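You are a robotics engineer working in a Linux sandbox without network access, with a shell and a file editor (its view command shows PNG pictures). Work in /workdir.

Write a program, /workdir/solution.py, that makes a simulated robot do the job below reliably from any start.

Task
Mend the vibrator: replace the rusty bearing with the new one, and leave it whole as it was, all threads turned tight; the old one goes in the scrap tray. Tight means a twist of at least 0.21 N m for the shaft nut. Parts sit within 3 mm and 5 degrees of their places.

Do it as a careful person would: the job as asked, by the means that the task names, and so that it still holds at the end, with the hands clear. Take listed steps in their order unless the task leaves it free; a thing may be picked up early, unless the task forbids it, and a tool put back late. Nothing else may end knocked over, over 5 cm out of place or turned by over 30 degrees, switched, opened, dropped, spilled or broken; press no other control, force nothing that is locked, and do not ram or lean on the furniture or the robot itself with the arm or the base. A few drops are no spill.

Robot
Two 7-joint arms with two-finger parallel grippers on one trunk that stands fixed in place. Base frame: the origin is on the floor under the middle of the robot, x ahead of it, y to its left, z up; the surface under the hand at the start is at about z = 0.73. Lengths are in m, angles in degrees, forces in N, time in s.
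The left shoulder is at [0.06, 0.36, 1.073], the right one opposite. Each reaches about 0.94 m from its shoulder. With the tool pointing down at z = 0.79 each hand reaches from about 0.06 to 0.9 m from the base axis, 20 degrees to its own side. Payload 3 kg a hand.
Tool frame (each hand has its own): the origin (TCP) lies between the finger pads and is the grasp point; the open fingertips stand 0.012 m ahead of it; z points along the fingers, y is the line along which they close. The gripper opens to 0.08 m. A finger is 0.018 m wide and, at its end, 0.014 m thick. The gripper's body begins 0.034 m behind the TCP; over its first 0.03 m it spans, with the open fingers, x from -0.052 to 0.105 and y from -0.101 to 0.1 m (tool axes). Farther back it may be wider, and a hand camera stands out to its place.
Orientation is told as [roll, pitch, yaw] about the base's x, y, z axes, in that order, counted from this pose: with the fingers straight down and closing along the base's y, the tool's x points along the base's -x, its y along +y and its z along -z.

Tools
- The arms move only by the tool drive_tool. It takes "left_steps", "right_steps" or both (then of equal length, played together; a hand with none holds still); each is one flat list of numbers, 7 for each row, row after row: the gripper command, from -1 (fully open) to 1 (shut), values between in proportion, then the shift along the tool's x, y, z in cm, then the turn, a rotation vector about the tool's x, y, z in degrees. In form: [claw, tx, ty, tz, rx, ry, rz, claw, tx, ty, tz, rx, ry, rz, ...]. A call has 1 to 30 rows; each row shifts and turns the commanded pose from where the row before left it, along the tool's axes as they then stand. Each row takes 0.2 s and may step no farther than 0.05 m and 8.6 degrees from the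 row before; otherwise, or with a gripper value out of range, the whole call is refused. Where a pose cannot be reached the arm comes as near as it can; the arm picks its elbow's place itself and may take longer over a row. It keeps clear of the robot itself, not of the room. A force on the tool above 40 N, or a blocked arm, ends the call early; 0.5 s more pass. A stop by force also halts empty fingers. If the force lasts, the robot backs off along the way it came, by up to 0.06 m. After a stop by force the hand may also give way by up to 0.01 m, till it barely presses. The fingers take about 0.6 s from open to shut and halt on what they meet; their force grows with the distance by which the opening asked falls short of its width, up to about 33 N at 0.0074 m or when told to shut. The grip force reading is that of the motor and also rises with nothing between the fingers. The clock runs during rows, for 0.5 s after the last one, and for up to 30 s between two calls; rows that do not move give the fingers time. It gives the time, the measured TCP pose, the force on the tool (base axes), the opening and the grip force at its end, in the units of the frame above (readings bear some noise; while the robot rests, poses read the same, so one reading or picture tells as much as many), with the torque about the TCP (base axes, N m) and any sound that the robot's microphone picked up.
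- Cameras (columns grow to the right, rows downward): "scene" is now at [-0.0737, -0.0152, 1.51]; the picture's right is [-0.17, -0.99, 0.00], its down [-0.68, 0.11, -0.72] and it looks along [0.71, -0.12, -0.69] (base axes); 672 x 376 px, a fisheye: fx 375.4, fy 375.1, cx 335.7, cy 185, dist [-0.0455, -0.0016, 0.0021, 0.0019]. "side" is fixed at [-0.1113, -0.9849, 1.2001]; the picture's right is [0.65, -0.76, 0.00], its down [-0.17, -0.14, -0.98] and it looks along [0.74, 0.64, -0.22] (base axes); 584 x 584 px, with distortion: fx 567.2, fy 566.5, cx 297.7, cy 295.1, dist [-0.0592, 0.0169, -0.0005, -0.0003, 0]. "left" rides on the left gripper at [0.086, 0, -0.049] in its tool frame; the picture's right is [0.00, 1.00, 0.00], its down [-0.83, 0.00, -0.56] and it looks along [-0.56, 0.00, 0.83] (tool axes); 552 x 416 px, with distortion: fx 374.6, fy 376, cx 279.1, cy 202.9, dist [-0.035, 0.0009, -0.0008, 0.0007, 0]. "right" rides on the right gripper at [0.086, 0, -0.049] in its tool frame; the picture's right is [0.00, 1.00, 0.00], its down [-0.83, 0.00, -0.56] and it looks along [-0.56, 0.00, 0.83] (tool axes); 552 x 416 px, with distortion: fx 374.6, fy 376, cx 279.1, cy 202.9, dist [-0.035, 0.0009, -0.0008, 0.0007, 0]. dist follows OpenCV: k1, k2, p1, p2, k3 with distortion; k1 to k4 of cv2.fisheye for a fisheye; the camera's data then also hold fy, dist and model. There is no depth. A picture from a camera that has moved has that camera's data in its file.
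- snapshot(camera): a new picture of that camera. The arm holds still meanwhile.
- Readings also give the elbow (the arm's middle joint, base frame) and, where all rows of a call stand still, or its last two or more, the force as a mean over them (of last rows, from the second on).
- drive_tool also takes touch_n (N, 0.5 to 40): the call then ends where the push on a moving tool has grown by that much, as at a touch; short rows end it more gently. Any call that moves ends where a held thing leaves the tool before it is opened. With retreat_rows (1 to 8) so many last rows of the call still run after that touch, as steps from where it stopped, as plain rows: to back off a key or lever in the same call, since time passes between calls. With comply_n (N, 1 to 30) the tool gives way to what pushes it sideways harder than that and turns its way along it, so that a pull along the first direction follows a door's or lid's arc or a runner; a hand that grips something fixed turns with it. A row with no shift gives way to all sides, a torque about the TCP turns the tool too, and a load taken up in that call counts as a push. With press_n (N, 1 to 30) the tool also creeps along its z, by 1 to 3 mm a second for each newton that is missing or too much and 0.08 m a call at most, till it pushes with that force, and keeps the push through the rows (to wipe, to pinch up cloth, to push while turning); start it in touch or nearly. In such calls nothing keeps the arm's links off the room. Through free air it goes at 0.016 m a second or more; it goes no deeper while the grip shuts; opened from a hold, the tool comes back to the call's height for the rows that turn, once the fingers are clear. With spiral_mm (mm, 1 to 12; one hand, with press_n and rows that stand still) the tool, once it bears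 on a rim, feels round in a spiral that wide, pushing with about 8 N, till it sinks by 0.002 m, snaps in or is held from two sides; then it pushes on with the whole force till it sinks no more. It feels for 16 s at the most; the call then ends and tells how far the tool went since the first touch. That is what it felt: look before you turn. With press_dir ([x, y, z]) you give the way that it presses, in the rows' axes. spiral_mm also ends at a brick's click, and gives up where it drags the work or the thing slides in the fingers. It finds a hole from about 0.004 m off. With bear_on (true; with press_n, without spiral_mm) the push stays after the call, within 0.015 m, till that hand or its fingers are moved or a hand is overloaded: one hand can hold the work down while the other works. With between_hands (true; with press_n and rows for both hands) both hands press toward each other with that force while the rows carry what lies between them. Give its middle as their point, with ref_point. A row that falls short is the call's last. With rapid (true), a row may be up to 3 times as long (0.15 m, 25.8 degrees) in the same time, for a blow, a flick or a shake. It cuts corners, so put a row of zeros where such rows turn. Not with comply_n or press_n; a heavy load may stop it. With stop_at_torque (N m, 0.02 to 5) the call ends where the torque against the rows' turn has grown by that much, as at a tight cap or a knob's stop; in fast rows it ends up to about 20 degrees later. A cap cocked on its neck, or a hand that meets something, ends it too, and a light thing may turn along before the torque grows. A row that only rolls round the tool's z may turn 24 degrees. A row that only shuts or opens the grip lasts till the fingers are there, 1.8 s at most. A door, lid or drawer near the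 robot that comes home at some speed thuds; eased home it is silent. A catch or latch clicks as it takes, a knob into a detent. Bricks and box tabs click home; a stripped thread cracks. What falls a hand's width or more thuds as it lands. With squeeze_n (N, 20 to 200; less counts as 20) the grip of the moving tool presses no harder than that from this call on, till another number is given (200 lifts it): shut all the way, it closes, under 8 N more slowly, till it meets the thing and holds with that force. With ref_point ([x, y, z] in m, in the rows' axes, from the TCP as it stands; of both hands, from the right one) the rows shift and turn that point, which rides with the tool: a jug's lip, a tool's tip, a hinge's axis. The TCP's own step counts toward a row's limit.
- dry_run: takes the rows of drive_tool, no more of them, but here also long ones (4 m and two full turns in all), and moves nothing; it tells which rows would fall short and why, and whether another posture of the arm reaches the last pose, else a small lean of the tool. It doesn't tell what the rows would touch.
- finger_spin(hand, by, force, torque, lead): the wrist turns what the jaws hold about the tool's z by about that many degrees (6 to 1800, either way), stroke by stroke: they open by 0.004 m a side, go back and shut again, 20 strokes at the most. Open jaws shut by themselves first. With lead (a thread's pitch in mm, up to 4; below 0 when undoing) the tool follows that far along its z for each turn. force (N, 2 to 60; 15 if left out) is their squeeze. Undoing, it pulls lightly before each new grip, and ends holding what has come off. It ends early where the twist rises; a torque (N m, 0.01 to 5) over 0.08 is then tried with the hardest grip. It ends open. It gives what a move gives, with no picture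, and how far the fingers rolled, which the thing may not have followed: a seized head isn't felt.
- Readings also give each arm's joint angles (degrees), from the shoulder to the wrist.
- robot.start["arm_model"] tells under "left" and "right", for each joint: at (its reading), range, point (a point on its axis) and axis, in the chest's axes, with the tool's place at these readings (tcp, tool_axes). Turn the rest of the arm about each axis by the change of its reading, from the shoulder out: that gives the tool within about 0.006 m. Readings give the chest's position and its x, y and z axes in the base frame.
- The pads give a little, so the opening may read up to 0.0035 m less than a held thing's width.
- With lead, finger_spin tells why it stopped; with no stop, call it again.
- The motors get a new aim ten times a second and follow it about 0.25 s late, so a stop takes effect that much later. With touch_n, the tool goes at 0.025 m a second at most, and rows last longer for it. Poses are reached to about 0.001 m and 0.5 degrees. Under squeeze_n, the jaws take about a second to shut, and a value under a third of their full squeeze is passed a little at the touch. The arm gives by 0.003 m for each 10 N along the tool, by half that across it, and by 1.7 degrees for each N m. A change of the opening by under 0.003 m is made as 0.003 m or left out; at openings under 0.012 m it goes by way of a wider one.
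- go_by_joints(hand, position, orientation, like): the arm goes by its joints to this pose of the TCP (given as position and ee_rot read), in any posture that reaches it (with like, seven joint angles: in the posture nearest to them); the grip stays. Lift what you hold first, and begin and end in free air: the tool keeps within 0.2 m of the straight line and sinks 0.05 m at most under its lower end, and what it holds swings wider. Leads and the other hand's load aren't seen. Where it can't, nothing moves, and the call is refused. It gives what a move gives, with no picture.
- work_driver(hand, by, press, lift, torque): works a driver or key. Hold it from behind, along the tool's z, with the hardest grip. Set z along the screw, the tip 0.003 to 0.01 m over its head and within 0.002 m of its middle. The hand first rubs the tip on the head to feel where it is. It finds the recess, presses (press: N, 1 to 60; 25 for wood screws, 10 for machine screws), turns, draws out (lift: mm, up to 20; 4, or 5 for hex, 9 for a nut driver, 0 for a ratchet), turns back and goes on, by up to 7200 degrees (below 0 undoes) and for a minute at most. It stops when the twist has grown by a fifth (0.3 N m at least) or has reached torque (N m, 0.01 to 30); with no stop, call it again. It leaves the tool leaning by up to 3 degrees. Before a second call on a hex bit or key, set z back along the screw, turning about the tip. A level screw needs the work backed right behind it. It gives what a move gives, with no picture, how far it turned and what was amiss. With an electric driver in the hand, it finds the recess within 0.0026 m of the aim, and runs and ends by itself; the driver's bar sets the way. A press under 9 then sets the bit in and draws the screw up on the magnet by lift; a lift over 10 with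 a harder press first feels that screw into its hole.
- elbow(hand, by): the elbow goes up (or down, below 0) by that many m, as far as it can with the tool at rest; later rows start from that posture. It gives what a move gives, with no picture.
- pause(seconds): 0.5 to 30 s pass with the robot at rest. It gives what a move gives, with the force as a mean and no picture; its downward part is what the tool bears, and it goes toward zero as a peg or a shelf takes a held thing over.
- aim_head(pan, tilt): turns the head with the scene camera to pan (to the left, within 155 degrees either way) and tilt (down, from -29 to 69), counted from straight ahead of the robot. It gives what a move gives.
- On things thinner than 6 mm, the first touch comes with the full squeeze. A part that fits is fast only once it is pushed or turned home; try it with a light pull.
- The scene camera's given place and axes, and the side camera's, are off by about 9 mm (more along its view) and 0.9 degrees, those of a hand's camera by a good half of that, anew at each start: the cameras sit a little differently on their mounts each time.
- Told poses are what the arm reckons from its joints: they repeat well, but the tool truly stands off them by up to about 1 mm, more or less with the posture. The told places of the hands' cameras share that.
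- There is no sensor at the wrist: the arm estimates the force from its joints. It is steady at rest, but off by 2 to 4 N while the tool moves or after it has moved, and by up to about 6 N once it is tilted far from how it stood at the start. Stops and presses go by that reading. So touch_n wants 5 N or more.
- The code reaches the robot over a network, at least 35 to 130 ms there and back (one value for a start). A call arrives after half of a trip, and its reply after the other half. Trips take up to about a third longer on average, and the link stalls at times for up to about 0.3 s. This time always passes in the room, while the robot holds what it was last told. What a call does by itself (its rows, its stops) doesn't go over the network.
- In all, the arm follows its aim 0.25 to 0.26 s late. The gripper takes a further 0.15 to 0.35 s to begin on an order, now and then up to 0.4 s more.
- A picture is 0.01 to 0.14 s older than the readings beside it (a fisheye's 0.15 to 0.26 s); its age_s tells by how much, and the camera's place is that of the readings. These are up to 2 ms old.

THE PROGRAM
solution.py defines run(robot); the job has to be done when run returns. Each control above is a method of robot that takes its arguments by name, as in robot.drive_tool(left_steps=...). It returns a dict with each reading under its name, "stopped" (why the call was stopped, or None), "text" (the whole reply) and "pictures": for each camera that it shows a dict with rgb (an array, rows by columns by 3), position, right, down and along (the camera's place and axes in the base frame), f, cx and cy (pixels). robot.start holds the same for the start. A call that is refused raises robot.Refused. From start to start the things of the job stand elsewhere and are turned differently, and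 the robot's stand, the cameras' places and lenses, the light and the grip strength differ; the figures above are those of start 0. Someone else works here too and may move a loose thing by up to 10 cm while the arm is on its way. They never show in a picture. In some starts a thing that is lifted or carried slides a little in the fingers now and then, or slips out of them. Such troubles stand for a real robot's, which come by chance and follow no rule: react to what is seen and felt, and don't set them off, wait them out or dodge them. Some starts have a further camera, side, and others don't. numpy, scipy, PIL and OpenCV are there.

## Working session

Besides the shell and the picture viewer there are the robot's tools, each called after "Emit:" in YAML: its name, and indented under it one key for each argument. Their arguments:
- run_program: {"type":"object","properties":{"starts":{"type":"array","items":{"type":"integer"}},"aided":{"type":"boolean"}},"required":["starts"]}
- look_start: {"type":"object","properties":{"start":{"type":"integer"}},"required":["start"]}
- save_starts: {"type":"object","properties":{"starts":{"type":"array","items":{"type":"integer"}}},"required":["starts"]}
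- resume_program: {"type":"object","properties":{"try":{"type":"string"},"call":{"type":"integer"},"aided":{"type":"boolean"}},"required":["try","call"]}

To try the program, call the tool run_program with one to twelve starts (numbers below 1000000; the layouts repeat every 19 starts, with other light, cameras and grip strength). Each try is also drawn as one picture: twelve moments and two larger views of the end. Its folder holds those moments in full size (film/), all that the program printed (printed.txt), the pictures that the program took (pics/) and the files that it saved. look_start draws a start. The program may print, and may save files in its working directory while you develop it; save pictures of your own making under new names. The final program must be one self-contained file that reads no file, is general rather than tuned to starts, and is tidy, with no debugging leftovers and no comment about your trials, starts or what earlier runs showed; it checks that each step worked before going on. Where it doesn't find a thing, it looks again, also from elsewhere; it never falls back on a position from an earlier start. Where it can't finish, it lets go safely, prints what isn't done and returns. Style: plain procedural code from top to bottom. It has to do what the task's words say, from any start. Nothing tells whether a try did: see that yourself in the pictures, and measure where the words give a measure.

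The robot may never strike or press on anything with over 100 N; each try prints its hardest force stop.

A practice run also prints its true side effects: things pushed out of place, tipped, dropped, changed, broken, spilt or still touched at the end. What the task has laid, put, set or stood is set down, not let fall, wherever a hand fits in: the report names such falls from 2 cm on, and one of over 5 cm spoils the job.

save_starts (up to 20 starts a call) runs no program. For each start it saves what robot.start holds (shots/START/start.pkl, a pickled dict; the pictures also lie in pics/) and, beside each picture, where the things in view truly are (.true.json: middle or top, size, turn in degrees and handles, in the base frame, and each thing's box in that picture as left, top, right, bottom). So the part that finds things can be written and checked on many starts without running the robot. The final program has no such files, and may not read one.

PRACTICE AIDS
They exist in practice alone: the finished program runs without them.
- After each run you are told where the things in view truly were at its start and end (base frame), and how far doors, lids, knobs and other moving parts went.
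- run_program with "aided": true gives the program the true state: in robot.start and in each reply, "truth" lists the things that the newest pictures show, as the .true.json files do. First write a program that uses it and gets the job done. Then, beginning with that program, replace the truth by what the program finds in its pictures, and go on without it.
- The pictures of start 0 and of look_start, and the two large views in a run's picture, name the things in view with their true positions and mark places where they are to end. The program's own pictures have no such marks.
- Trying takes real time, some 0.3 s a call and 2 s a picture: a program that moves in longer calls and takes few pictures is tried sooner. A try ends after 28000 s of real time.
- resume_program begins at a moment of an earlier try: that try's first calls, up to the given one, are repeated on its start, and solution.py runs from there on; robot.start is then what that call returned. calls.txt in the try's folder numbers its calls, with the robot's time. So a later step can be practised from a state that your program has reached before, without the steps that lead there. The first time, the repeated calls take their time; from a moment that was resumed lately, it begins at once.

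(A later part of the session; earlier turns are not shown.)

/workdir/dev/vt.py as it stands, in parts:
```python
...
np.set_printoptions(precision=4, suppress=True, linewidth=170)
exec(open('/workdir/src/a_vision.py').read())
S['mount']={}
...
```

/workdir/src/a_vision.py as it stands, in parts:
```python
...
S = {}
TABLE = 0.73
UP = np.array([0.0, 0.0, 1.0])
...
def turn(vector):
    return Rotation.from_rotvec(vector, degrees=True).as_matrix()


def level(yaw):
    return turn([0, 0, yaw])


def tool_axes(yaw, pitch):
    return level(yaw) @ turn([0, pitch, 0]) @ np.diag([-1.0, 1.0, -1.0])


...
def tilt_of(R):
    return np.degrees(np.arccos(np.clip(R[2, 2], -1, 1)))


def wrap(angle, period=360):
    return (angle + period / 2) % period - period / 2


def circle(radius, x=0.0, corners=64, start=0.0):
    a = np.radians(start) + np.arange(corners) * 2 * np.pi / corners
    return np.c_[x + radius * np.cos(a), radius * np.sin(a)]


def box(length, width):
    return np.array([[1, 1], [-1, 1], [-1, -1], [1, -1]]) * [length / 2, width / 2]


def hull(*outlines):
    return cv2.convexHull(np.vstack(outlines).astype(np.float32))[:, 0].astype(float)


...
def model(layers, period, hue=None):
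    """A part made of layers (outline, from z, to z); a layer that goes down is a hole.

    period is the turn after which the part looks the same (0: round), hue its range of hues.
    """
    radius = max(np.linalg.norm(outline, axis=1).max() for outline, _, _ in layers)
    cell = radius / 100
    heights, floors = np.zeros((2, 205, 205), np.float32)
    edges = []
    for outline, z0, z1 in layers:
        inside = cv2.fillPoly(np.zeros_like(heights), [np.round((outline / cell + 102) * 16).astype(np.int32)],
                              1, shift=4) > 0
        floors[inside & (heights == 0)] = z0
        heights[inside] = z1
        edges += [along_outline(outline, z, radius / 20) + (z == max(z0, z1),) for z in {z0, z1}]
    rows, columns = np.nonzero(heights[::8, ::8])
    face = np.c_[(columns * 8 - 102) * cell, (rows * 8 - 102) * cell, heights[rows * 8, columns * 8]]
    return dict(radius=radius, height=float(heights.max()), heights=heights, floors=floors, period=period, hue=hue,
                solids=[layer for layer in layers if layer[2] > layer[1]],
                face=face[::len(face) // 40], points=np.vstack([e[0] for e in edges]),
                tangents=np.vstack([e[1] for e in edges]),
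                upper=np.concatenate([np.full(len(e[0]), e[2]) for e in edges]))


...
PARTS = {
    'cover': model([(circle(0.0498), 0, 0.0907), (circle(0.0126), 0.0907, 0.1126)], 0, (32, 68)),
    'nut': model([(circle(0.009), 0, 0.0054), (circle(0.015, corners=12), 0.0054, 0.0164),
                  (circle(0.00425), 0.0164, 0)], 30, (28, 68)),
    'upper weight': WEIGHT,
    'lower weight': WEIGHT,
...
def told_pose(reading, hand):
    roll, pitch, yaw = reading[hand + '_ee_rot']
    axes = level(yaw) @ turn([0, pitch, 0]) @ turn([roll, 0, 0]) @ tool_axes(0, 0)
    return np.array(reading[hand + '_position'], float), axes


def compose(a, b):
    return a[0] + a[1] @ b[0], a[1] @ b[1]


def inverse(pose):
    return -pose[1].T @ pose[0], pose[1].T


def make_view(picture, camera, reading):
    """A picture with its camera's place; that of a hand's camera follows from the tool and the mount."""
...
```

View /tmp/m.png

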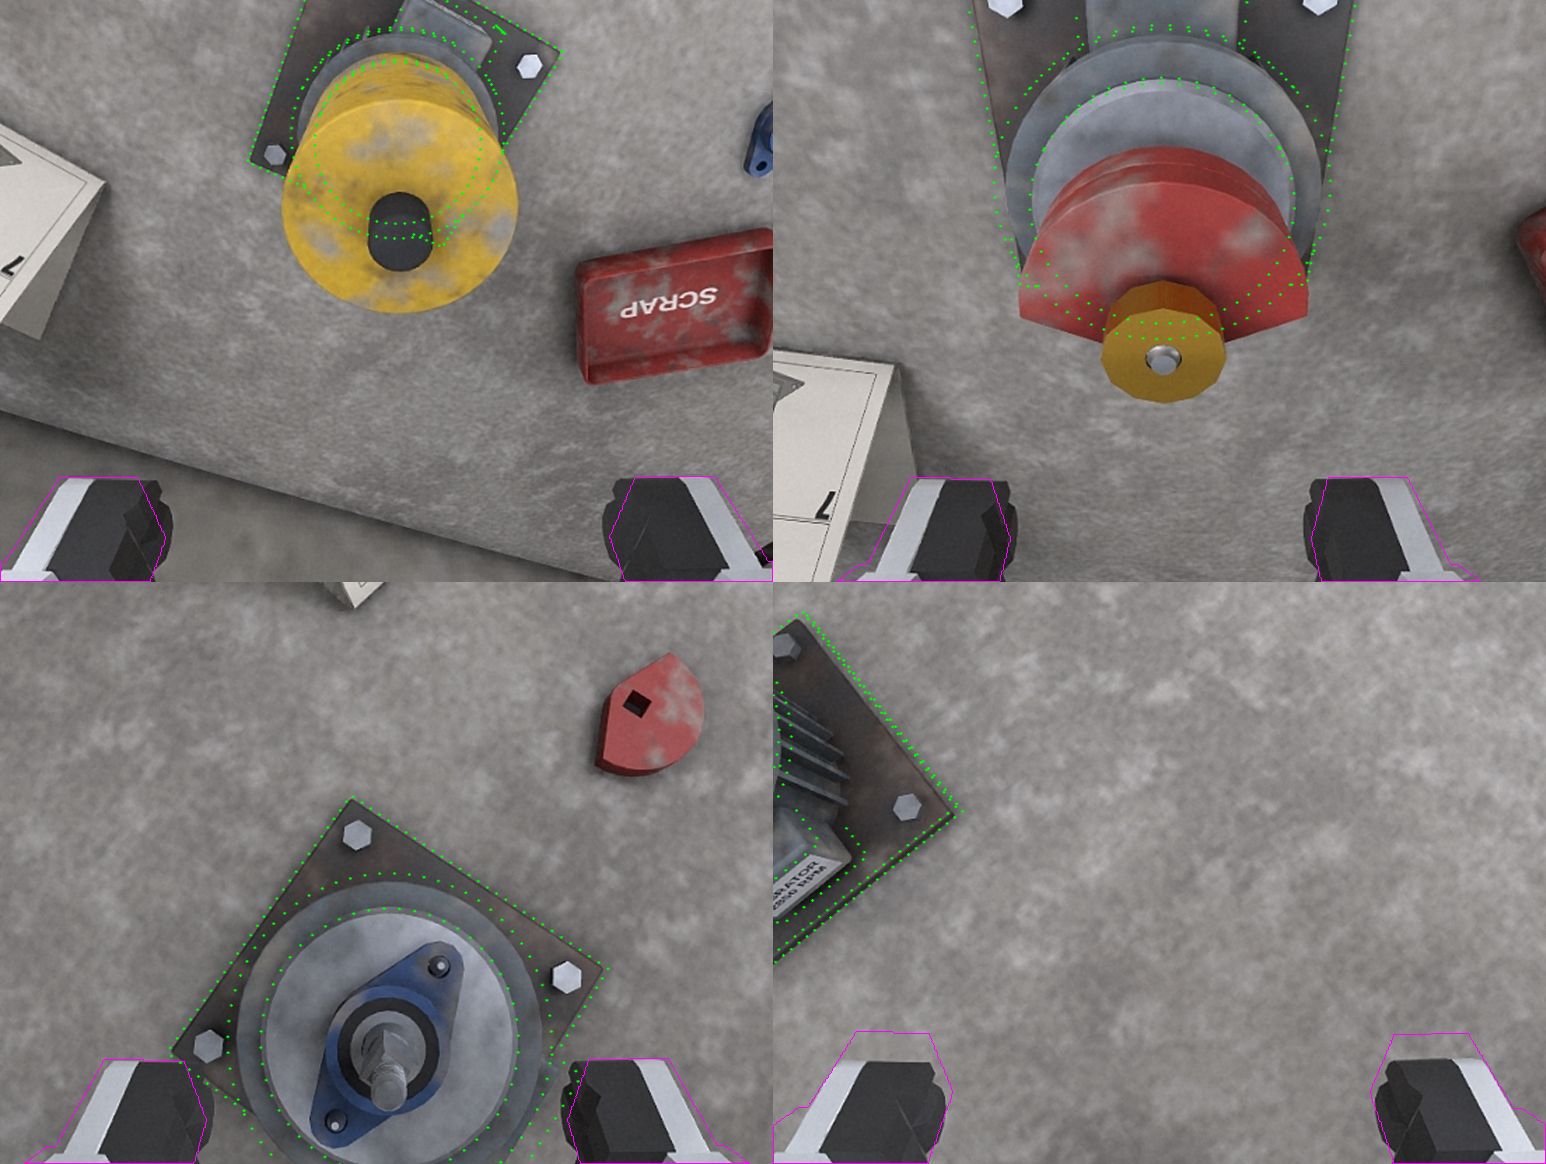

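```bash
cd /workdir/src; cp b_motion.py ../dev/b_v1.py; cp c_job.py ../dev/c_v1.py
python - <<'E'
s=open('a_vision.py').read()
s=s.replace("""    return dict(radius=radius, height=float(heights.max()), heights=heights, floors=floors, period=period, hue=hue,
                solids=[layer for layer in layers if layer[2] > layer[1]],
                face=face[::len(face) // 40], points=np.vstack([e[0] for e in edges]),
                tangents=np.vstack([e[1] for e in edges]),
""","""    face, points = face[::len(face) // 40], np.vstack([e[0] for e in edges])
    return dict(radius=radius, height=float(heights.max()), heights=heights, floors=floors, period=period, hue=hue,
                solids=[layer for layer in layers if layer[2] > layer[1]], face=face, points=points,
                body=np.vstack([points[::3], face, face * [1, 1, 0]]), tangents=np.vstack([e[1] for e in edges]),
""")
s=s.replace("""def inverse(pose):""","""def place(pose, points):
    return pose[0] + points @ pose[1].T


def inverse(pose):""")
open('a_vision.py','w').write(s)
E
cat > b_motion.py <<'E'


# ---------------------------------------------------------------- room for the hands

SIDE = {'right': 1, 'left': -1}
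STUD_TOP = TABLE + 0.161
SEAT = {'cover': 0.080, 'nut': 0.143, 'upper weight': 0.131, 'lower weight': 0.119, 'spacer': 0.107,
        'old bearing': 0.087, 'new bearing': 0.087}
MAP_CORNER, MAP_CELL, MAP_SHAPE = np.array([0.1, -0.9]), 0.004, (300, 450)


def cells(points):
    index = np.round((points[..., :2] - MAP_CORNER) / MAP_CELL).astype(np.int32)
    return np.clip(index, 0, np.array(MAP_SHAPE, np.int32) - 1)


def grown(grid, by):
    size = 2 * round(by / MAP_CELL) + 1
    return cv2.dilate(grid, cv2.getStructuringElement(cv2.MORPH_ELLIPSE, (size, size)))


def terrain(without, margin):
    """A map of the heights of the table and all on it but one part, grown sideways by margin."""
    top = np.maximum(S['leaflet'], TABLE)

    def add(outline, z, filled=True):
        layer = np.zeros_like(top)
        corners = [np.ascontiguousarray(cells(outline)[:, ::-1])]
        cv2.fillPoly(layer, corners, z) if filled else cv2.polylines(layer, corners, True, z, 2)
        np.maximum(top, layer, out=top)

    bolts = [(circle(0.007) + corner, 0.016) for corner in box(0.13, 0.13)]
    motor = [(box(0.16, 0.16), 0.008), (circle(0.058), 0.08), (box(0.04, 0.052) + [0.06, 0], 0.06),
             (circle(0.046), 0.087), (circle(0.008), STUD_TOP - TABLE)]
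    stack = [(circle(PARTS[name]['radius']), SEAT[name] + PARTS[name]['height'])
             for name in S['stack'] if name != without]
    for outline, height in motor + bolts + stack if 'axis' in S else []:
        add(S['axis'][:2] + outline @ level(S['motor yaw'])[:2, :2].T, TABLE + height)
    for name, pose in S['at'].items():
        if name != without and name not in S['stack']:
            points = place(pose, PARTS[name]['points'])
            add(hull(points[:, :2]), points[:, 2].max(), filled=name != 'tray')
    return grown(top, margin)


def block(xs, ys, zs):
    spans = [np.linspace(a, b, int(abs(b - a) / 0.012) + 2) for a, b in (xs, ys, zs)]
    return np.stack(np.meshgrid(*spans), -1).reshape(-1, 3)


HAND = np.vstack([block((-0.022, 0.022), (-0.102, 0.102), (-0.034, -0.045)),
                  block((-0.032, 0.032), (-0.102, 0.102), (-0.06, -0.1)),
                  block((-0.052, -0.03), (-0.03, 0.03), (-0.045, -0.075)),
                  block((0.03, 0.106), (-0.025, 0.025), (-0.034, -0.075)),
                  block((-0.05, 0.05), (-0.05, 0.05), (-0.11, -0.16))])
JAW = np.vstack([block((-0.009, 0.009), (0, 0.014), (0.012, -0.01)),
                 block((-0.011, 0.011), (0.012, 0.036), (-0.028, -0.034))])
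FOREARM = block((-0.2, 0.05), (-0.05, 0.05), (-0.075, -0.07))


def shoulder(hand):
    return np.array(S['now']['chest position']) + [0.06, -0.36 * SIDE[hand], 0]


def heading(hand, point):
    x, y = point[:2] - shoulder(hand)[:2]
    return np.degrees(np.arctan2(y, x))


def mid_yaw(hand, point):
    """The tool's yaw at this point with the wrist midway between its stops."""
    return heading(hand, point) + 45 * SIDE[hand]


def wrist_yaw(hand, pose):
    middle = mid_yaw(hand, pose[0])
    return middle + wrap(np.degrees(np.arctan2(-pose[1][0, 1], pose[1][1, 1])) - middle)


def lean(axes):
    return 180 - tilt_of(axes)


def wrist_centre(hand, pose):
    behind = pose[0] - 0.207 * pose[1][:, 2]
    inward = shoulder(hand) - behind
    inward -= pose[1][:, 2] * (inward @ pose[1][:, 2])
    return behind + 0.088 * inward / np.linalg.norm(inward)


def in_reach(hand, pose, spare=0.012):
    """Whether the arm gets to this pose with so much length to spare and the wrist off its stops."""
    stretch = np.linalg.norm(wrist_centre(hand, pose) - shoulder(hand))
    twist = abs(wrist_yaw(hand, pose) - mid_yaw(hand, pose[0]))
    toward = pose[1][:2, 2] @ level(heading(hand, pose[0]))[:2, 0]
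    return 0.3 < stretch < 0.719 - spare and twist < 145 and toward > -0.25


def clearance(hand, pose, opening, room, load=np.zeros((0, 3))):
    """How far hand, forearm and load (points in the tool's frame) stay above the map room."""
    jaw = JAW + [0, opening / 2, 0]
    wrist = wrist_centre(hand, pose)
    points = np.vstack([place(pose, np.vstack([HAND - [0, 0, -0.004], jaw, jaw * [1, -1, 1], load])),
                        place((wrist, level(heading(hand, wrist))), FOREARM)])
    return (points[:, 2] - room[tuple(cells(points).T)]).min()


def free_spots(name, wish):
    """Bare places on the table with space around them for a hand, the nearest to wish first."""
    spots = np.argwhere(S['bare'][::5, ::5]) * 5 * MAP_CELL + MAP_CORNER
    others = [(S['axis'], 0.21)] + [(pose[0], 0.2 if {name, other} & {'cover', 'tray'} else 0.115)
                                    for other, pose in S['at'].items() if other != name]
    for point, gap in others:
        spots = spots[np.linalg.norm(spots - point[:2], axis=1) > gap]
    spots = spots[np.argsort(np.linalg.norm(spots - wish[:2], axis=1))]
    return np.c_[spots, np.full(len(spots), TABLE)]


# ---------------------------------------------------------------- moving the arms

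def call(control, **arguments):
    try:
        reply = getattr(S['robot'], control)(**arguments)
    except S['robot'].Refused as refusal:
        raise RuntimeError(f'the robot refused {control}: {refusal}')
    S['now'].update(reply)
    return reply


def look(camera):
    return make_view(call('snapshot', camera=camera)['pictures'][camera], camera, S['now'])


def tool(hand):
    return told_pose(S['now'], hand)


def raised(pose, by):
    return pose[0] + UP * by, pose[1]


def at_height(pose, z):
    return raised(pose, z - pose[0][2])


def poses_between(hand, start, goal, step):
    """The way from one pose to another; where the tool's lean changes, it bows toward the shoulder."""
    yaw0, yaw1 = wrist_yaw(hand, start), wrist_yaw(hand, goal)
    rest = level(-yaw0) @ start[1]
    tip = Rotation.from_matrix(rest.T @ level(-yaw1) @ goal[1]).as_rotvec(degrees=True)
    inward = (shoulder(hand) - (start[0] + goal[0]) / 2) * [1, 1, 0]
    bow = np.clip(min(0.005 * (np.linalg.norm(tip) - 12), np.linalg.norm(inward) - 0.5), 0, None)
    count = int(max((np.linalg.norm(goal[0] - start[0]) + 3 * bow) / step,
                    (abs(yaw1 - yaw0) + np.linalg.norm(tip)) / 8)) + 1
    return [(start[0] + (goal[0] - start[0]) * t + inward / np.linalg.norm(inward) * bow * np.sin(np.pi * t),
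             level(yaw0 + (yaw1 - yaw0) * t) @ rest @ turn(tip * t)) for t in np.linspace(0, 1, count + 1)]


def rows_along(hand, poses):
    steps = [compose(inverse(a), b) for a, b in zip(poses, poses[1:])]
    return [[S['claw'][hand], *shift * 100, *Rotation.from_matrix(R).as_rotvec(degrees=True)]
            for shift, R in steps] + still(hand)


def still(hand, count=1):
    return [[S['claw'][hand], 0, 0, 0, 0, 0, 0]] * count


def drive(hand, rows, **options):
    """Play rows and keep track of the commanded pose. Returns whether an asked-for stop ended them."""
    for first in range(0, len(rows), 30):
        some = rows[first:first + 30]
        reply = call('drive_tool', **{hand + '_steps': [float(number) for row in some for number in row]}, **options)
        stopped = reply['stopped'] or ''
        last = re.search(r'row (\d+)', stopped)
        for row in some[:int(last[1]) - 1 if last else None]:
            S['aim'][hand] = compose(S['aim'][hand], (np.array(row[1:4]) / 100, turn(row[4:])))
        S['heard'] += re.findall(r'heard: (.*)', reply['text'])
        if "row's line" in stopped:
            S['aim'][hand] = tool(hand)[0], S['aim'][hand][1]
        elif stopped or 'out of reach' in reply['text']:
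            S['aim'][hand] = tool(hand)
        if 'asked' in stopped:
            return True
        if stopped:
            raise RuntimeError(stopped.split(';')[0])
        if np.linalg.norm(tool(hand)[0] - S['aim'][hand][0]) > 0.03:
            S['aim'][hand] = tool(hand)
    return False


def follow(hand, poses, **options):
    touched = drive(hand, rows_along(hand, poses), **options)
    if not options and np.linalg.norm(tool(hand)[0] - poses[-1][0]) > 0.01:
        raise RuntimeError(f'the {hand} arm fell short')
    return touched


def move(hand, goal, step=0.04, **options):
    return follow(hand, poses_between(hand, S['aim'][hand], goal, step), **options)


def settle(hand, goal):
    """Go to a pose, and take up what friction in the joints leaves of the way."""
    for attempt in range(3):
        p, R = tool(hand)
        askew = np.degrees(Rotation.from_matrix(R.T @ goal[1]).magnitude()) > 0.8
        if np.linalg.norm((goal[0] - p)[:2]) < 0.0005 and abs(goal[0][2] - p[2]) < 0.001 and not askew:
            break
        if attempt:
            S['aim'][hand] = goal[0] + 0.7 * (p - goal[0]), R if askew else goal[1]
        move(hand, goal)


def feel(hand, z, force=8, step=0.003):
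    """Go straight up or down to height z; returns whether something stopped the tool on the way."""
    return move(hand, at_height(S['aim'][hand], z), step, touch_n=force)


def travel(hand, goal):
    """Go over all that is in the way. A held part takes the way that keeps it lowest and ends above the goal."""
    start, opening = S['aim'][hand], 0.04 * (1 - S['claw'][hand])
    carried = [name for name in S['held'] if S['held'][name][0] == hand]
    if carried:
        load = place(S['held'][carried[0]][1], PARTS[carried[0]]['body'])
        room, opening = terrain(carried[0], 0.016) + 0.01, S['now'][hand + '_opening']
        room = np.maximum(room, TABLE + 0.018)
        axes = max(start, goal, key=lambda pose: pose[0][2])[1]
        detours = [(S['axis'] + level(angle) @ [gap, 0, 0], axes) for angle in range(90, 271, 15) for gap in (0.15, 0.19)]
    else:
        load, room, detours = np.zeros((0, 3)), np.maximum(terrain(None, 0.03) + 0.02, TABLE + 0.125), []
    ways, step = [], 0.02 if carried else 0.03
    for stops in [[]] + [[stop] for stop in detours if in_reach(hand, stop)]:
        stops = [at_height(pose, TABLE + 0.1) for pose in [start, *stops, goal]]
        poses = [pose for a, b in zip(stops, stops[1:]) for pose in poses_between(hand, a, b, step)[:-1]] + stops[-1:]
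        gone = np.r_[0, np.cumsum(np.linalg.norm(np.diff([p for p, _ in poses], axis=0), axis=1))]
        heights = np.array([pose[0][2] - clearance(hand, pose, opening, room, load) for pose in poses])
        heights[[0, -1]] = np.maximum(heights[[0, -1]], [start[0][2], goal[0][2]])
        heights = (heights - np.abs(gone - gone[:, None]) * np.sqrt((0.046 / step) ** 2 - 1)).max(1)
        lengths = np.hypot(np.diff(gone), np.diff(heights))
        ways.append((lengths @ (heights[1:] - TABLE) ** 2, [at_height(*pair) for pair in zip(poses, heights)]))
    way = min(ways, key=lambda way: way[0])[1]
    ends = [way[-1]] if carried else poses_between(hand, way[-1], goal, 0.04)
    follow(hand, poses_between(hand, start, way[0], 0.04) + way[1:] + ends[1:])


def claw_for(opening):
    return float(np.clip(1 - opening / 0.04, -1, 1))


def jaws(hand, opening):
    S['claw'][hand] = claw_for(opening)
    drive(hand, still(hand, 2))


def park(hand):
    point = shoulder(hand) + [0.36, -0.2 * SIDE[hand], 0.04]
    if np.linalg.norm(S['aim'][hand][0] - point) > 0.02:
        travel(hand, (point, tool_axes(heading(hand, point), 0)))
E
```

```text
(no output)
```

```bash
cd /workdir/src; ls -la . ../dev; cat mk.sh; cat a_vision.py
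```

```text
.:
total 76
drwxr-xr-x 2 agent agent  4096 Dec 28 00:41 .
drwxr-xr-x 8 agent agent  4096 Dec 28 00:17 ..
-rw-r--r-- 1 agent agent 18772 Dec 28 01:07 a_vision.py
-rw-r--r-- 1 agent agent 11316 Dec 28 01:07 b_motion.py
-rw-r--r-- 1 agent agent 25295 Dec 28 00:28 c_job.py
-rw-r--r-- 1 agent agent   310 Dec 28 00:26 mk.sh
-rw-r--r-- 1 agent agent  3831 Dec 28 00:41 z_debug.py

../dev:
total 140
drwxr-xr-x 2 agent agent  4096 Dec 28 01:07 .
drwxr-xr-x 8 agent agent  4096 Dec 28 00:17 ..
-rw-r--r-- 1 agent agent 17368 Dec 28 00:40 a_vision_v1.py
-rw-r--r-- 1 agent agent  9103 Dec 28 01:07 b_v1.py
-rw-r--r-- 1 agent agent  2641 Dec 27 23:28 ba.py
-rw-r--r-- 1 agent agent 25295 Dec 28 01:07 c_v1.py
-rw-r--r-- 1 agent agent  1182 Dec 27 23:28 cam.py
-rw-r--r-- 1 agent agent  1407 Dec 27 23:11 e1.py
-rw-r--r-- 1 agent agent  1075 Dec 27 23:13 e2.py
-rw-r--r-- 1 agent agent  1397 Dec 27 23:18 e3.py
-rw-r--r-- 1 agent agent  1487 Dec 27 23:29 e4.py
-rw-r--r-- 1 agent agent  1151 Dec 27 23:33 e5.py
-rw-r--r-- 1 agent agent   556 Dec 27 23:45 e6.py
-rw-r--r-- 1 agent agent   668 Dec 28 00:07 e7.py
-rw-r--r-- 1 agent agent  1494 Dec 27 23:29 kin.py
-rw-r--r-- 1 agent agent   825 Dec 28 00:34 lg.py
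-rw-r--r-- 1 agent agent  5602 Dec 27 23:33 lib0.py
-rw-r--r-- 1 agent agent   289 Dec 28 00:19 m0.pkl
-rw-r--r-- 1 agent agent   802 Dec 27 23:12 mont.py
-rw-r--r-- 1 agent agent  1381 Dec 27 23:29 ortho.py
-rw-r--r-- 1 agent agent  1926 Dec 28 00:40 vt.py
-rw-r--r-- 1 agent agent   184 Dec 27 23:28 x0r.npy
cd /workdir/src
if [ "$1" = final ]; then cat a_vision.py b_motion.py c_job.py > ../solution.py; else cat a_vision.py b_motion.py c_job.py z_debug.py > ../solution.py; fi
python -m pyflakes ../solution.py 2>/dev/null; python -c "import ast;ast.parse(open('/workdir/solution.py').read())"; wc -l ../solution.py
"""Replace the rusty bearing of the vibrator motor and put the motor together again.

Lengths are in m and angles in degrees, in the base frame. A part's pose is (p, R): p lies on the
axis of its bore, in its underside. A tool orientation is (yaw, pitch), with the yaw counted on
through whole turns so that the wrist is never wound past its stops.
"""
import re

import cv2
import numpy as np
from scipy.optimize import least_squares
from scipy.spatial.transform import Rotation

S = {}
TABLE = 0.73
UP = np.array([0.0, 0.0, 1.0])


# ---------------------------------------------------------------- geometry and part models

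def turn(vector):
    return Rotation.from_rotvec(vector, degrees=True).as_matrix()


def level(yaw):
    return turn([0, 0, yaw])


def tool_axes(yaw, pitch):
    return level(yaw) @ turn([0, pitch, 0]) @ np.diag([-1.0, 1.0, -1.0])


def yaw_of(R):
    return np.degrees(np.arctan2(R[1, 0] - R[0, 1], R[0, 0] + R[1, 1]))


def tilt_of(R):
    return np.degrees(np.arccos(np.clip(R[2, 2], -1, 1)))


def wrap(angle, period=360):
    return (angle + period / 2) % period - period / 2


def circle(radius, x=0.0, corners=64, start=0.0):
    a = np.radians(start) + np.arange(corners) * 2 * np.pi / corners
    return np.c_[x + radius * np.cos(a), radius * np.sin(a)]


def box(length, width):
    return np.array([[1, 1], [-1, 1], [-1, -1], [1, -1]]) * [length / 2, width / 2]


def hull(*outlines):
    return cv2.convexHull(np.vstack(outlines).astype(np.float32))[:, 0].astype(float)


def along_outline(outline, z, spacing):
    """Evenly spaced points of a closed outline at height z, and their tangents."""
    closed = np.vstack([outline, outline[:1]])
    side = np.diff(closed, axis=0)
    ends = np.r_[0, np.cumsum(np.linalg.norm(side, axis=1))]
    count = max(12, int(ends[-1] / spacing))
    s = (np.arange(count) + 0.5) * ends[-1] / count
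    i = np.searchsorted(ends, s) - 1
    tangent = side[i] / np.diff(ends)[i, None]
    points = closed[i] + tangent * (s - ends[i])[:, None]
    return np.c_[points, np.full(count, z)], np.c_[tangent, np.zeros(count)]


def model(layers, period, hue=None):
    """A part made of layers (outline, from z, to z); a layer that goes down is a hole.

    period is the turn after which the part looks the same (0: round), hue its range of hues.
    """
    radius = max(np.linalg.norm(outline, axis=1).max() for outline, _, _ in layers)
    cell = radius / 100
    heights, floors = np.zeros((2, 205, 205), np.float32)
    edges = []
    for outline, z0, z1 in layers:
        inside = cv2.fillPoly(np.zeros_like(heights), [np.round((outline / cell + 102) * 16).astype(np.int32)],
                              1, shift=4) > 0
        floors[inside & (heights == 0)] = z0
        heights[inside] = z1
        edges += [along_outline(outline, z, radius / 20) + (z == max(z0, z1),) for z in {z0, z1}]
    rows, columns = np.nonzero(heights[::8, ::8])
    face = np.c_[(columns * 8 - 102) * cell, (rows * 8 - 102) * cell, heights[rows * 8, columns * 8]]
    face, points = face[::len(face) // 40], np.vstack([e[0] for e in edges])
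    return dict(radius=radius, height=float(heights.max()), heights=heights, floors=floors, period=period, hue=hue,
                solids=[layer for layer in layers if layer[2] > layer[1]], face=face, points=points,
                body=np.vstack([points[::3], face, face * [1, 1, 0]]), tangents=np.vstack([e[1] for e in edges]),
                upper=np.concatenate([np.full(len(e[0]), e[2]) for e in edges]))


def edges_of(name, pose, eye):
    """Points and tangents of a part's rims, and of the lines along which its flanks turn from the eye."""
    part, (p, R) = PARTS[name], pose
    points, tangents = [part['points']], [part['tangents']]
    for outline, z0, z1 in part['solids']:
        rays, sides = outline - ((eye - p) @ R)[:2], np.roll(outline, -1, 0) - outline
        facing = rays[:, 0] * sides[:, 1] > rays[:, 1] * sides[:, 0]
        heights = np.arange(z0, z1, part['radius'] / 20)[1:]
        for corner in outline[facing != np.roll(facing, 1)]:
            points.append(np.c_[np.tile(corner, (len(heights), 1)), heights])
            tangents.append(np.tile(UP, (len(heights), 1)))
    return p + np.vstack(points) @ R.T, np.vstack(tangents) @ R.T


HALF_MOON = hull(circle(0.038)[circle(0.038)[:, 0] > -1e-6], circle(0.015))
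WEIGHT = model([(HALF_MOON, 0, 0.012), (box(0.0122, 0.0122), 0.012, 0)], 360, (-20, 12))
BEARING = [(hull(circle(0.021), circle(0.009, 0.031), circle(0.009, -0.031)), 0, 0.008),
           (circle(0.0039, 0.031), 0.008, 0), (circle(0.0039, -0.031), 0.008, 0),
           (circle(0.020), 0.008, 0.020), (circle(0.0165), 0.020, 0.020),
           (circle(0.0118), 0.020, 0.020), (circle(0.0085), 0.020, 0)]
PARTS = {
    'cover': model([(circle(0.0498), 0, 0.0907), (circle(0.0126), 0.0907, 0.1126)], 0, (32, 68)),
    'nut': model([(circle(0.009), 0, 0.0054), (circle(0.015, corners=12), 0.0054, 0.0164),
                  (circle(0.00425), 0.0164, 0)], 30, (28, 68)),
    'upper weight': WEIGHT,
    'lower weight': WEIGHT,
    'spacer': model([(circle(0.014), 0, 0.012), (circle(0.0085), 0.012, 0)], 0),
    'old bearing': model(BEARING, 180, (8, 36)),
    'new bearing': model(BEARING, 180, (195, 245)),
    'tray': model([(hull(*[circle(0.01) + corner for corner in box(0.1395, 0.0995)]), 0.003, 0.0285)], 180,
                  (-20, 12)),
    'shaft': model([(circle(0.008), 0, 0.056), (circle(0.004), 0.056, 0.074)], 0),
}


# ---------------------------------------------------------------- cameras

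def slab(*sections):
    return np.array([[x, y, z] for half, y0, y1, z in sections for x in (-half, half) for y in (y0, y1)])


FINGER = [slab((0.009, 0.0015, 0.0150, 0.0105), (0.009, 0.0015, 0.016, -0.010)),
          slab((0.0105, 0.008, 0.016, -0.005), (0.0115, 0.012, 0.038, -0.034))]


def told_pose(reading, hand):
    roll, pitch, yaw = reading[hand + '_ee_rot']
    axes = level(yaw) @ turn([0, pitch, 0]) @ turn([roll, 0, 0]) @ tool_axes(0, 0)
    return np.array(reading[hand + '_position'], float), axes


def compose(a, b):
    return a[0] + a[1] @ b[0], a[1] @ b[1]


def place(pose, points):
    return pose[0] + points @ pose[1].T


def inverse(pose):
    return -pose[1].T @ pose[0], pose[1].T


def make_view(picture, camera, reading):
    """A picture with its camera's place; that of a hand's camera follows from the tool and the mount."""
    view = dict(picture, camera=camera, image=picture['rgb'].astype(np.float32))
    view['free'] = np.ones(view['image'].shape[:2], np.float32)
    u, _, v = np.linalg.svd(np.array([view['right'], view['down'], view['along']]).T)
    view['eye'], view['axes'] = np.array(view['position'], float), u @ v
    if camera != 'scene':
        position, axes = view['tool'] = told_pose(reading, camera)
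        mount = S['mount'].setdefault(camera, compose(inverse(view['tool']), (view['eye'], view['axes'])))
        view['eye'], view['axes'] = compose(view['tool'], mount)
        for side in (-1, 1):
            for piece in FINGER:
                corners = (piece + [0, reading[camera + '_opening'] / 2, 0]) * [1, side, 1]
                outline = hull(project(view, position + corners @ axes.T))
                cv2.fillConvexPoly(view['free'], np.round(outline).astype(np.int32), 0)
    return view


def project(view, points):
    x, y, z = np.moveaxis((points - view['eye']) @ view['axes'], -1, 0)
    a, b = x / np.maximum(z, 1e-4), y / np.maximum(z, 1e-4)
    r2 = a * a + b * b + 1e-12
    if view['model'] == 'fisheye':
        angle = np.arctan(np.sqrt(r2))
        gain = angle * np.polyval([*view['dist'][::-1], 1], angle ** 2) / np.sqrt(r2)
        a, b = a * gain, b * gain
    else:
        k1, k2, p1, p2, k3 = view['dist']
        r2 = np.minimum(r2, 2)
        gain = np.polyval([k3, k2, k1, 1], r2)
        a, b = (a * gain + 2 * p1 * a * b + p2 * (r2 + 2 * a * a),
                b * gain + 2 * p2 * a * b + p1 * (r2 + 2 * b * b))
    return np.stack([view['f'] * a + view['cx'], view['fy'] * b + view['cy']], -1)


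def sample(image, pixels):
    return cv2.remap(image, np.clip(pixels, -9, 9999).astype(np.float32), None, cv2.INTER_LINEAR)


def from_above(view, corner, cell, shape, z):
    """The picture laid onto the plane at height z (rows along x), and where it shows that plane."""
    x, y = np.meshgrid(corner[0] + np.arange(shape[0]) * cell, corner[1] + np.arange(shape[1]) * cell,
                       indexing='ij')
    pixels = project(view, np.stack([x, y, np.full(x.shape, z)], -1))
    return sample(view['image'], pixels), sample(view['free'], pixels) > 0.999


def has_hue(image, camera, hues):
    """Where an image shows a clear colour in this range, with the grey table taken as white."""
    hsv = cv2.cvtColor(image / S['white'][camera], cv2.COLOR_RGB2HSV)
    return ((hsv[..., 0] - hues[0]) % 360 < hues[1] - hues[0]) & (hsv[..., 1] > 0.24) & (hsv[..., 2] > 0.12)


def hidden(points, eye, name, pose):
    """Which points the part at this pose hides from the eye."""
    part = PARTS[name]
    start, goal = (points - pose[0]) @ pose[1], (eye - pose[0]) @ pose[1]
    way = (goal - start) / np.linalg.norm(goal - start, axis=1, keepdims=True)
    steps = np.geomspace(0.05 * part['radius'], 2 * (part['radius'] + part['height']), 50)
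    ray = start[:, None] + way[:, None] * steps[:, None]
    cells = ray[..., :2] * 100 / part['radius'] + 102
    top, floor = sample(part['heights'], cells), sample(part['floors'], cells)
    body = sample((part['heights'] > 0).astype(np.float32), cells) > 0.99
    return (body & (ray[..., 2] < top - 0.0003) & (ray[..., 2] > floor + 0.0001)).any(1)


def table_matches(views, centre):
    """Pairs of rays, each in its camera's axes, that two views cast onto the same spot of the table."""
    cell, size, half, slack = 0.0008, 420, 22, 36
    corner = centre[:2] - cell * size / 2
    maps = []
    for view in views:
        image, seen = from_above(view, corner, cell, (size, size), TABLE)
        grey = np.log(image.mean(2) + 5)
        grain = (cv2.GaussianBlur(grey, (0, 0), 1.2) - cv2.GaussianBlur(grey, (0, 0), 6))
        seen = cv2.erode(seen.astype(np.uint8), np.ones((15, 15)))
        maps.append((np.clip(grain, -0.12, 0.12) * seen, cv2.erode(seen, np.ones((2 * half, 2 * half)))))
    pairs = []
    grid = range(half + slack, size - half - slack, 30)
    for i, j in zip(*np.triu_indices(len(views), 1)):
        for r, c in ((r, c) for r in grid for c in grid if maps[i][1][r, c] and maps[j][1][r, c]):
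            wide = half + slack
            alike = cv2.matchTemplate(maps[j][0][r - wide:r + wide + 1, c - wide:c + wide + 1],
                                      maps[i][0][r - half:r + half + 1, c - half:c + half + 1],
                                      cv2.TM_CCOEFF_NORMED)
            a, b = np.unravel_index(alike.argmax(), alike.shape)
            if alike[a, b] < 0.65 or min(a, b) == 0 or max(a, b) == 2 * slack:
                continue
            shift = [k - slack + (v[2] - v[0]) / (4 * v[1] - 2 * v[0] - 2 * v[2] + 1e-9)
                     for k, v in ((a, alike[a - 1:a + 2, b]), (b, alike[a, b - 1:b + 2]))]
            spots = [np.r_[corner + (np.array([r, c]) + s) * cell, TABLE] for s in (0, shift)]
            pairs.append([np.r_[k, (spot - views[k]['eye']) @ views[k]['axes']] for k, spot in zip((i, j), spots)])
    return np.array(pairs).reshape(-1, 2, 4)


def fit_mount(hand, views, centre):
    """Set the camera's mount so that the table's grain agrees in all views; returns the misfit."""
    told = S['mount'][hand]
    places = np.array([view['tool'][0] for view in views])
    axes = np.array([view['tool'][1] for view in views])
    x = np.zeros(7)
    for _ in range(2):
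        pairs = table_matches(views, centre)
        if len(pairs) < 60:
            return np.inf
        index = pairs[..., 0].astype(int)

        def mount(x):
            return compose(told, (x[:3] / 1000, turn(x[3:6])))

        def misfit(x):
            offset, turned = mount(x)
            eye = (places + axes @ offset)[index]
            ray = np.einsum('npab,npb->npa', (axes @ turned)[index], pairs[..., 1:])
            spot = eye + ray * (TABLE + x[6] / 1000 - eye[..., 2:]) / ray[..., 2:]
            return np.r_[(spot[:, 0] - spot[:, 1])[:, :2].ravel() * 1000, x / [5, 5, 8, 0.5, 0.5, 0.5, 0.3]]

        solved = least_squares(misfit, x, loss='cauchy', f_scale=0.6)
        x = solved.x
        for view in views:
            view['eye'], view['axes'] = compose(view['tool'], mount(x))
    S['mount'][hand] = mount(x)
    return float(np.median(np.abs(solved.fun))) / 1000


# ---------------------------------------------------------------- finding parts in a picture

def guesses(view, name, centre, reach):
    """The likeliest level poses of a part within reach of centre, by its colour and upper edges."""
    part, eye = PARTS[name], view['eye']
    plane = centre[2] + part['height'] * 0.7
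    cell = max(part['radius'] / 40, min(eye[2] - plane, 0.9) / 300, 0.0008)
    half = reach + 1.5 * part['radius'] + 0.02
    corner, size = centre[:2] - half, int(2 * half / cell)
    image, seen = from_above(view, corner, cell, (size, size), plane)
    image = cv2.GaussianBlur(image, (0, 0), 0.7)
    slope = np.gradient(image, axis=0) + 1j * np.gradient(image, axis=1)
    edge = (slope ** 2).sum(2) / ((np.abs(slope) ** 2).sum(2) + 80)
    edge *= cv2.erode(seen.astype(np.uint8), np.ones((7, 7)))
    edge = cv2.GaussianBlur(edge.real, (0, 0), 1) + 1j * cv2.GaussianBlur(edge.imag, (0, 0), 1)
    paint = has_hue(image, view['camera'], part['hue']) & seen if part['hue'] else seen

    def look_up(grid, places, points):
        gain = (eye[2] - plane) / (eye[2] - centre[2] - points[:, 2])
        index = [np.clip((((places[:, k, None] + points[:, k] - eye[k]) * gain + eye[k] - corner[k]) / cell
                          + 0.5).astype(int), 0, size - 1) for k in (0, 1)]
        return grid[index[0], index[1]]

    steps = np.arange(-reach, reach + cell, 1.5 * cell)
    places = np.stack(np.meshgrid(steps, steps), -1).reshape(-1, 2)
    places = centre[:2] + places[np.linalg.norm(places, axis=1) <= reach + cell]
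    around = np.vstack([part['face'][::4] @ level(yaw).T for yaw in range(0, 360, 90)])
    places = places[look_up(paint, places, around).mean(1) > 0.15]
    upper = np.nonzero(part['upper'])[0][::3]
    best, best_yaw = np.full(len(places), -1.0), np.zeros(len(places))
    for yaw in np.arange(0, part['period'] or 1, 6):
        R = level(yaw)
        tangent = part['tangents'][upper] @ R.T @ [1, 1j, 0]
        score = -(look_up(edge, places, part['points'][upper] @ R.T) @ np.conj(tangent ** 2)).real / len(upper)
        score += 0.3 * look_up(paint, places, part['face'] @ R.T).mean(1)
        best_yaw[score > best] = yaw
        best = np.maximum(best, score)
    found = []
    while len(found) < 4 and len(best) and best.max() > 0:
        i = best.argmax()
        found.append(((np.r_[places[i], centre[2]], level(best_yaw[i])), best[i]))
        best[np.linalg.norm(places - places[i], axis=1) < 0.3 * part['radius']] = 0
    return found


def fit(view, name, pose, leeway, others=(), blur=3.0):
    """Pull a part's edges onto those of the picture.

    leeway tells how far the pose may be off: shifts (mm) and turns along the base's axes.
    Returns the pose and how well the edges agree, from 0 to 1.
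    """
    part, (p, R) = PARTS[name], pose
    unit = np.array(leeway, float) * np.repeat([0.001, np.pi / 180], 3)
    moved, middle = np.zeros(6), UP * part['height'] * 0.7
    offsets = np.arange(-16, 16.1, 0.5)
    for width in (blur, blur / 2, 1.0, 0.8):
        points, tangents = edges_of(name, (p, R), view['eye'])
        shown = ~hidden(points, view['eye'], name, (p, R))
        for other in others:
            shown &= ~hidden(points, view['eye'], *other)
        pixels = project(view, points)
        tangent = project(view, points + 1e-4 * tangents) - pixels
        tangent /= np.linalg.norm(tangent, axis=1, keepdims=True) + 1e-12
        normal = tangent[:, ::-1] * [1, -1]
        shown &= sample(view['free'], pixels[:, None] + normal[:, None] * [[-3], [0], [3]]).min(1) > 0.999
        if shown.sum() < 25:
            return (p, R), 0.0
        points, pixels, tangent, normal = points[shown], pixels[shown], tangent[shown], normal[shown]
        line = pixels[:, None] + normal[:, None] * offsets[:, None]

        def strength(way, other_way):
            step = sum(sample(view['image'], line + (k * other_way + way)[:, None])
                       - sample(view['image'], line + (k * other_way - way)[:, None]) for k in (-1, 0, 1))
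            return np.linalg.norm(step, axis=2) / 3

        edge = np.maximum(strength(normal, tangent) - strength(tangent, normal), 0)
        edge *= sample(cv2.erode(view['free'], np.ones((5, 5))), line) > 0.999
        peak = np.zeros_like(edge)
        inner, before, after = edge[:, 1:-1], edge[:, :-2], edge[:, 2:]
        peak[:, 1:-1] = ((inner > before) & (inner >= after)) * inner ** 2 / (inner ** 2 + 15 ** 2)
        where = np.tile(offsets, (len(edge), 1))
        where[:, 1:-1] += 0.25 * np.clip((after - before) / np.maximum(2 * inner - before - after, 1e-6), -1, 1)
        pivot = p + R @ middle
        motions = [np.eye(3)[k] for k in range(3)] + [np.cross(np.eye(3)[k], points - pivot) for k in range(3)]
        slopes = np.stack([((project(view, points + 1e-5 * m) - pixels) * normal).sum(1) / 1e-5
                           for m in motions], 1) * unit
        step = np.zeros(6)
        for _ in range(8):
            pull = peak * np.exp(-0.5 * ((where - (slopes @ step)[:, None]) / width) ** 2)
            trust = pull.sum(1) / (pull.sum(1) + 0.2)
            target = (pull * where).sum(1) / (pull.sum(1) + 1e-9)
            weighted = slopes.T * trust / (4 * width ** 2)
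            step = np.linalg.solve(weighted @ slopes + np.eye(6), weighted @ target - moved)
        moved += step
        R = turn(np.degrees(step[3:] * unit[3:])) @ R
        p = pivot + step[:3] * unit[:3] - R @ middle
    tolerance = np.maximum(1.2, 0.0004 * view['f'] / np.linalg.norm(points - view['eye'], axis=1))[:, None]
    agreement = (peak * np.exp(-0.5 * ((where - (slopes @ step)[:, None]) / tolerance) ** 2)).max(1)
    return (p, R), float(agreement.sum() / max(len(agreement), 0.3 * len(part['points'])))


def find(view, name, centre, reach, others=()):
    """The poses at which the picture shows this part standing level near centre, the best first."""
    leeway = [3, 3, 0, 0, 0, 4 if PARTS[name]['period'] else 0]
    fits = [fit(view, name, guess, leeway, others) for guess, _ in guesses(view, name, np.array(centre), reach)]
    return sorted(fits, key=lambda f: -f[1])
```

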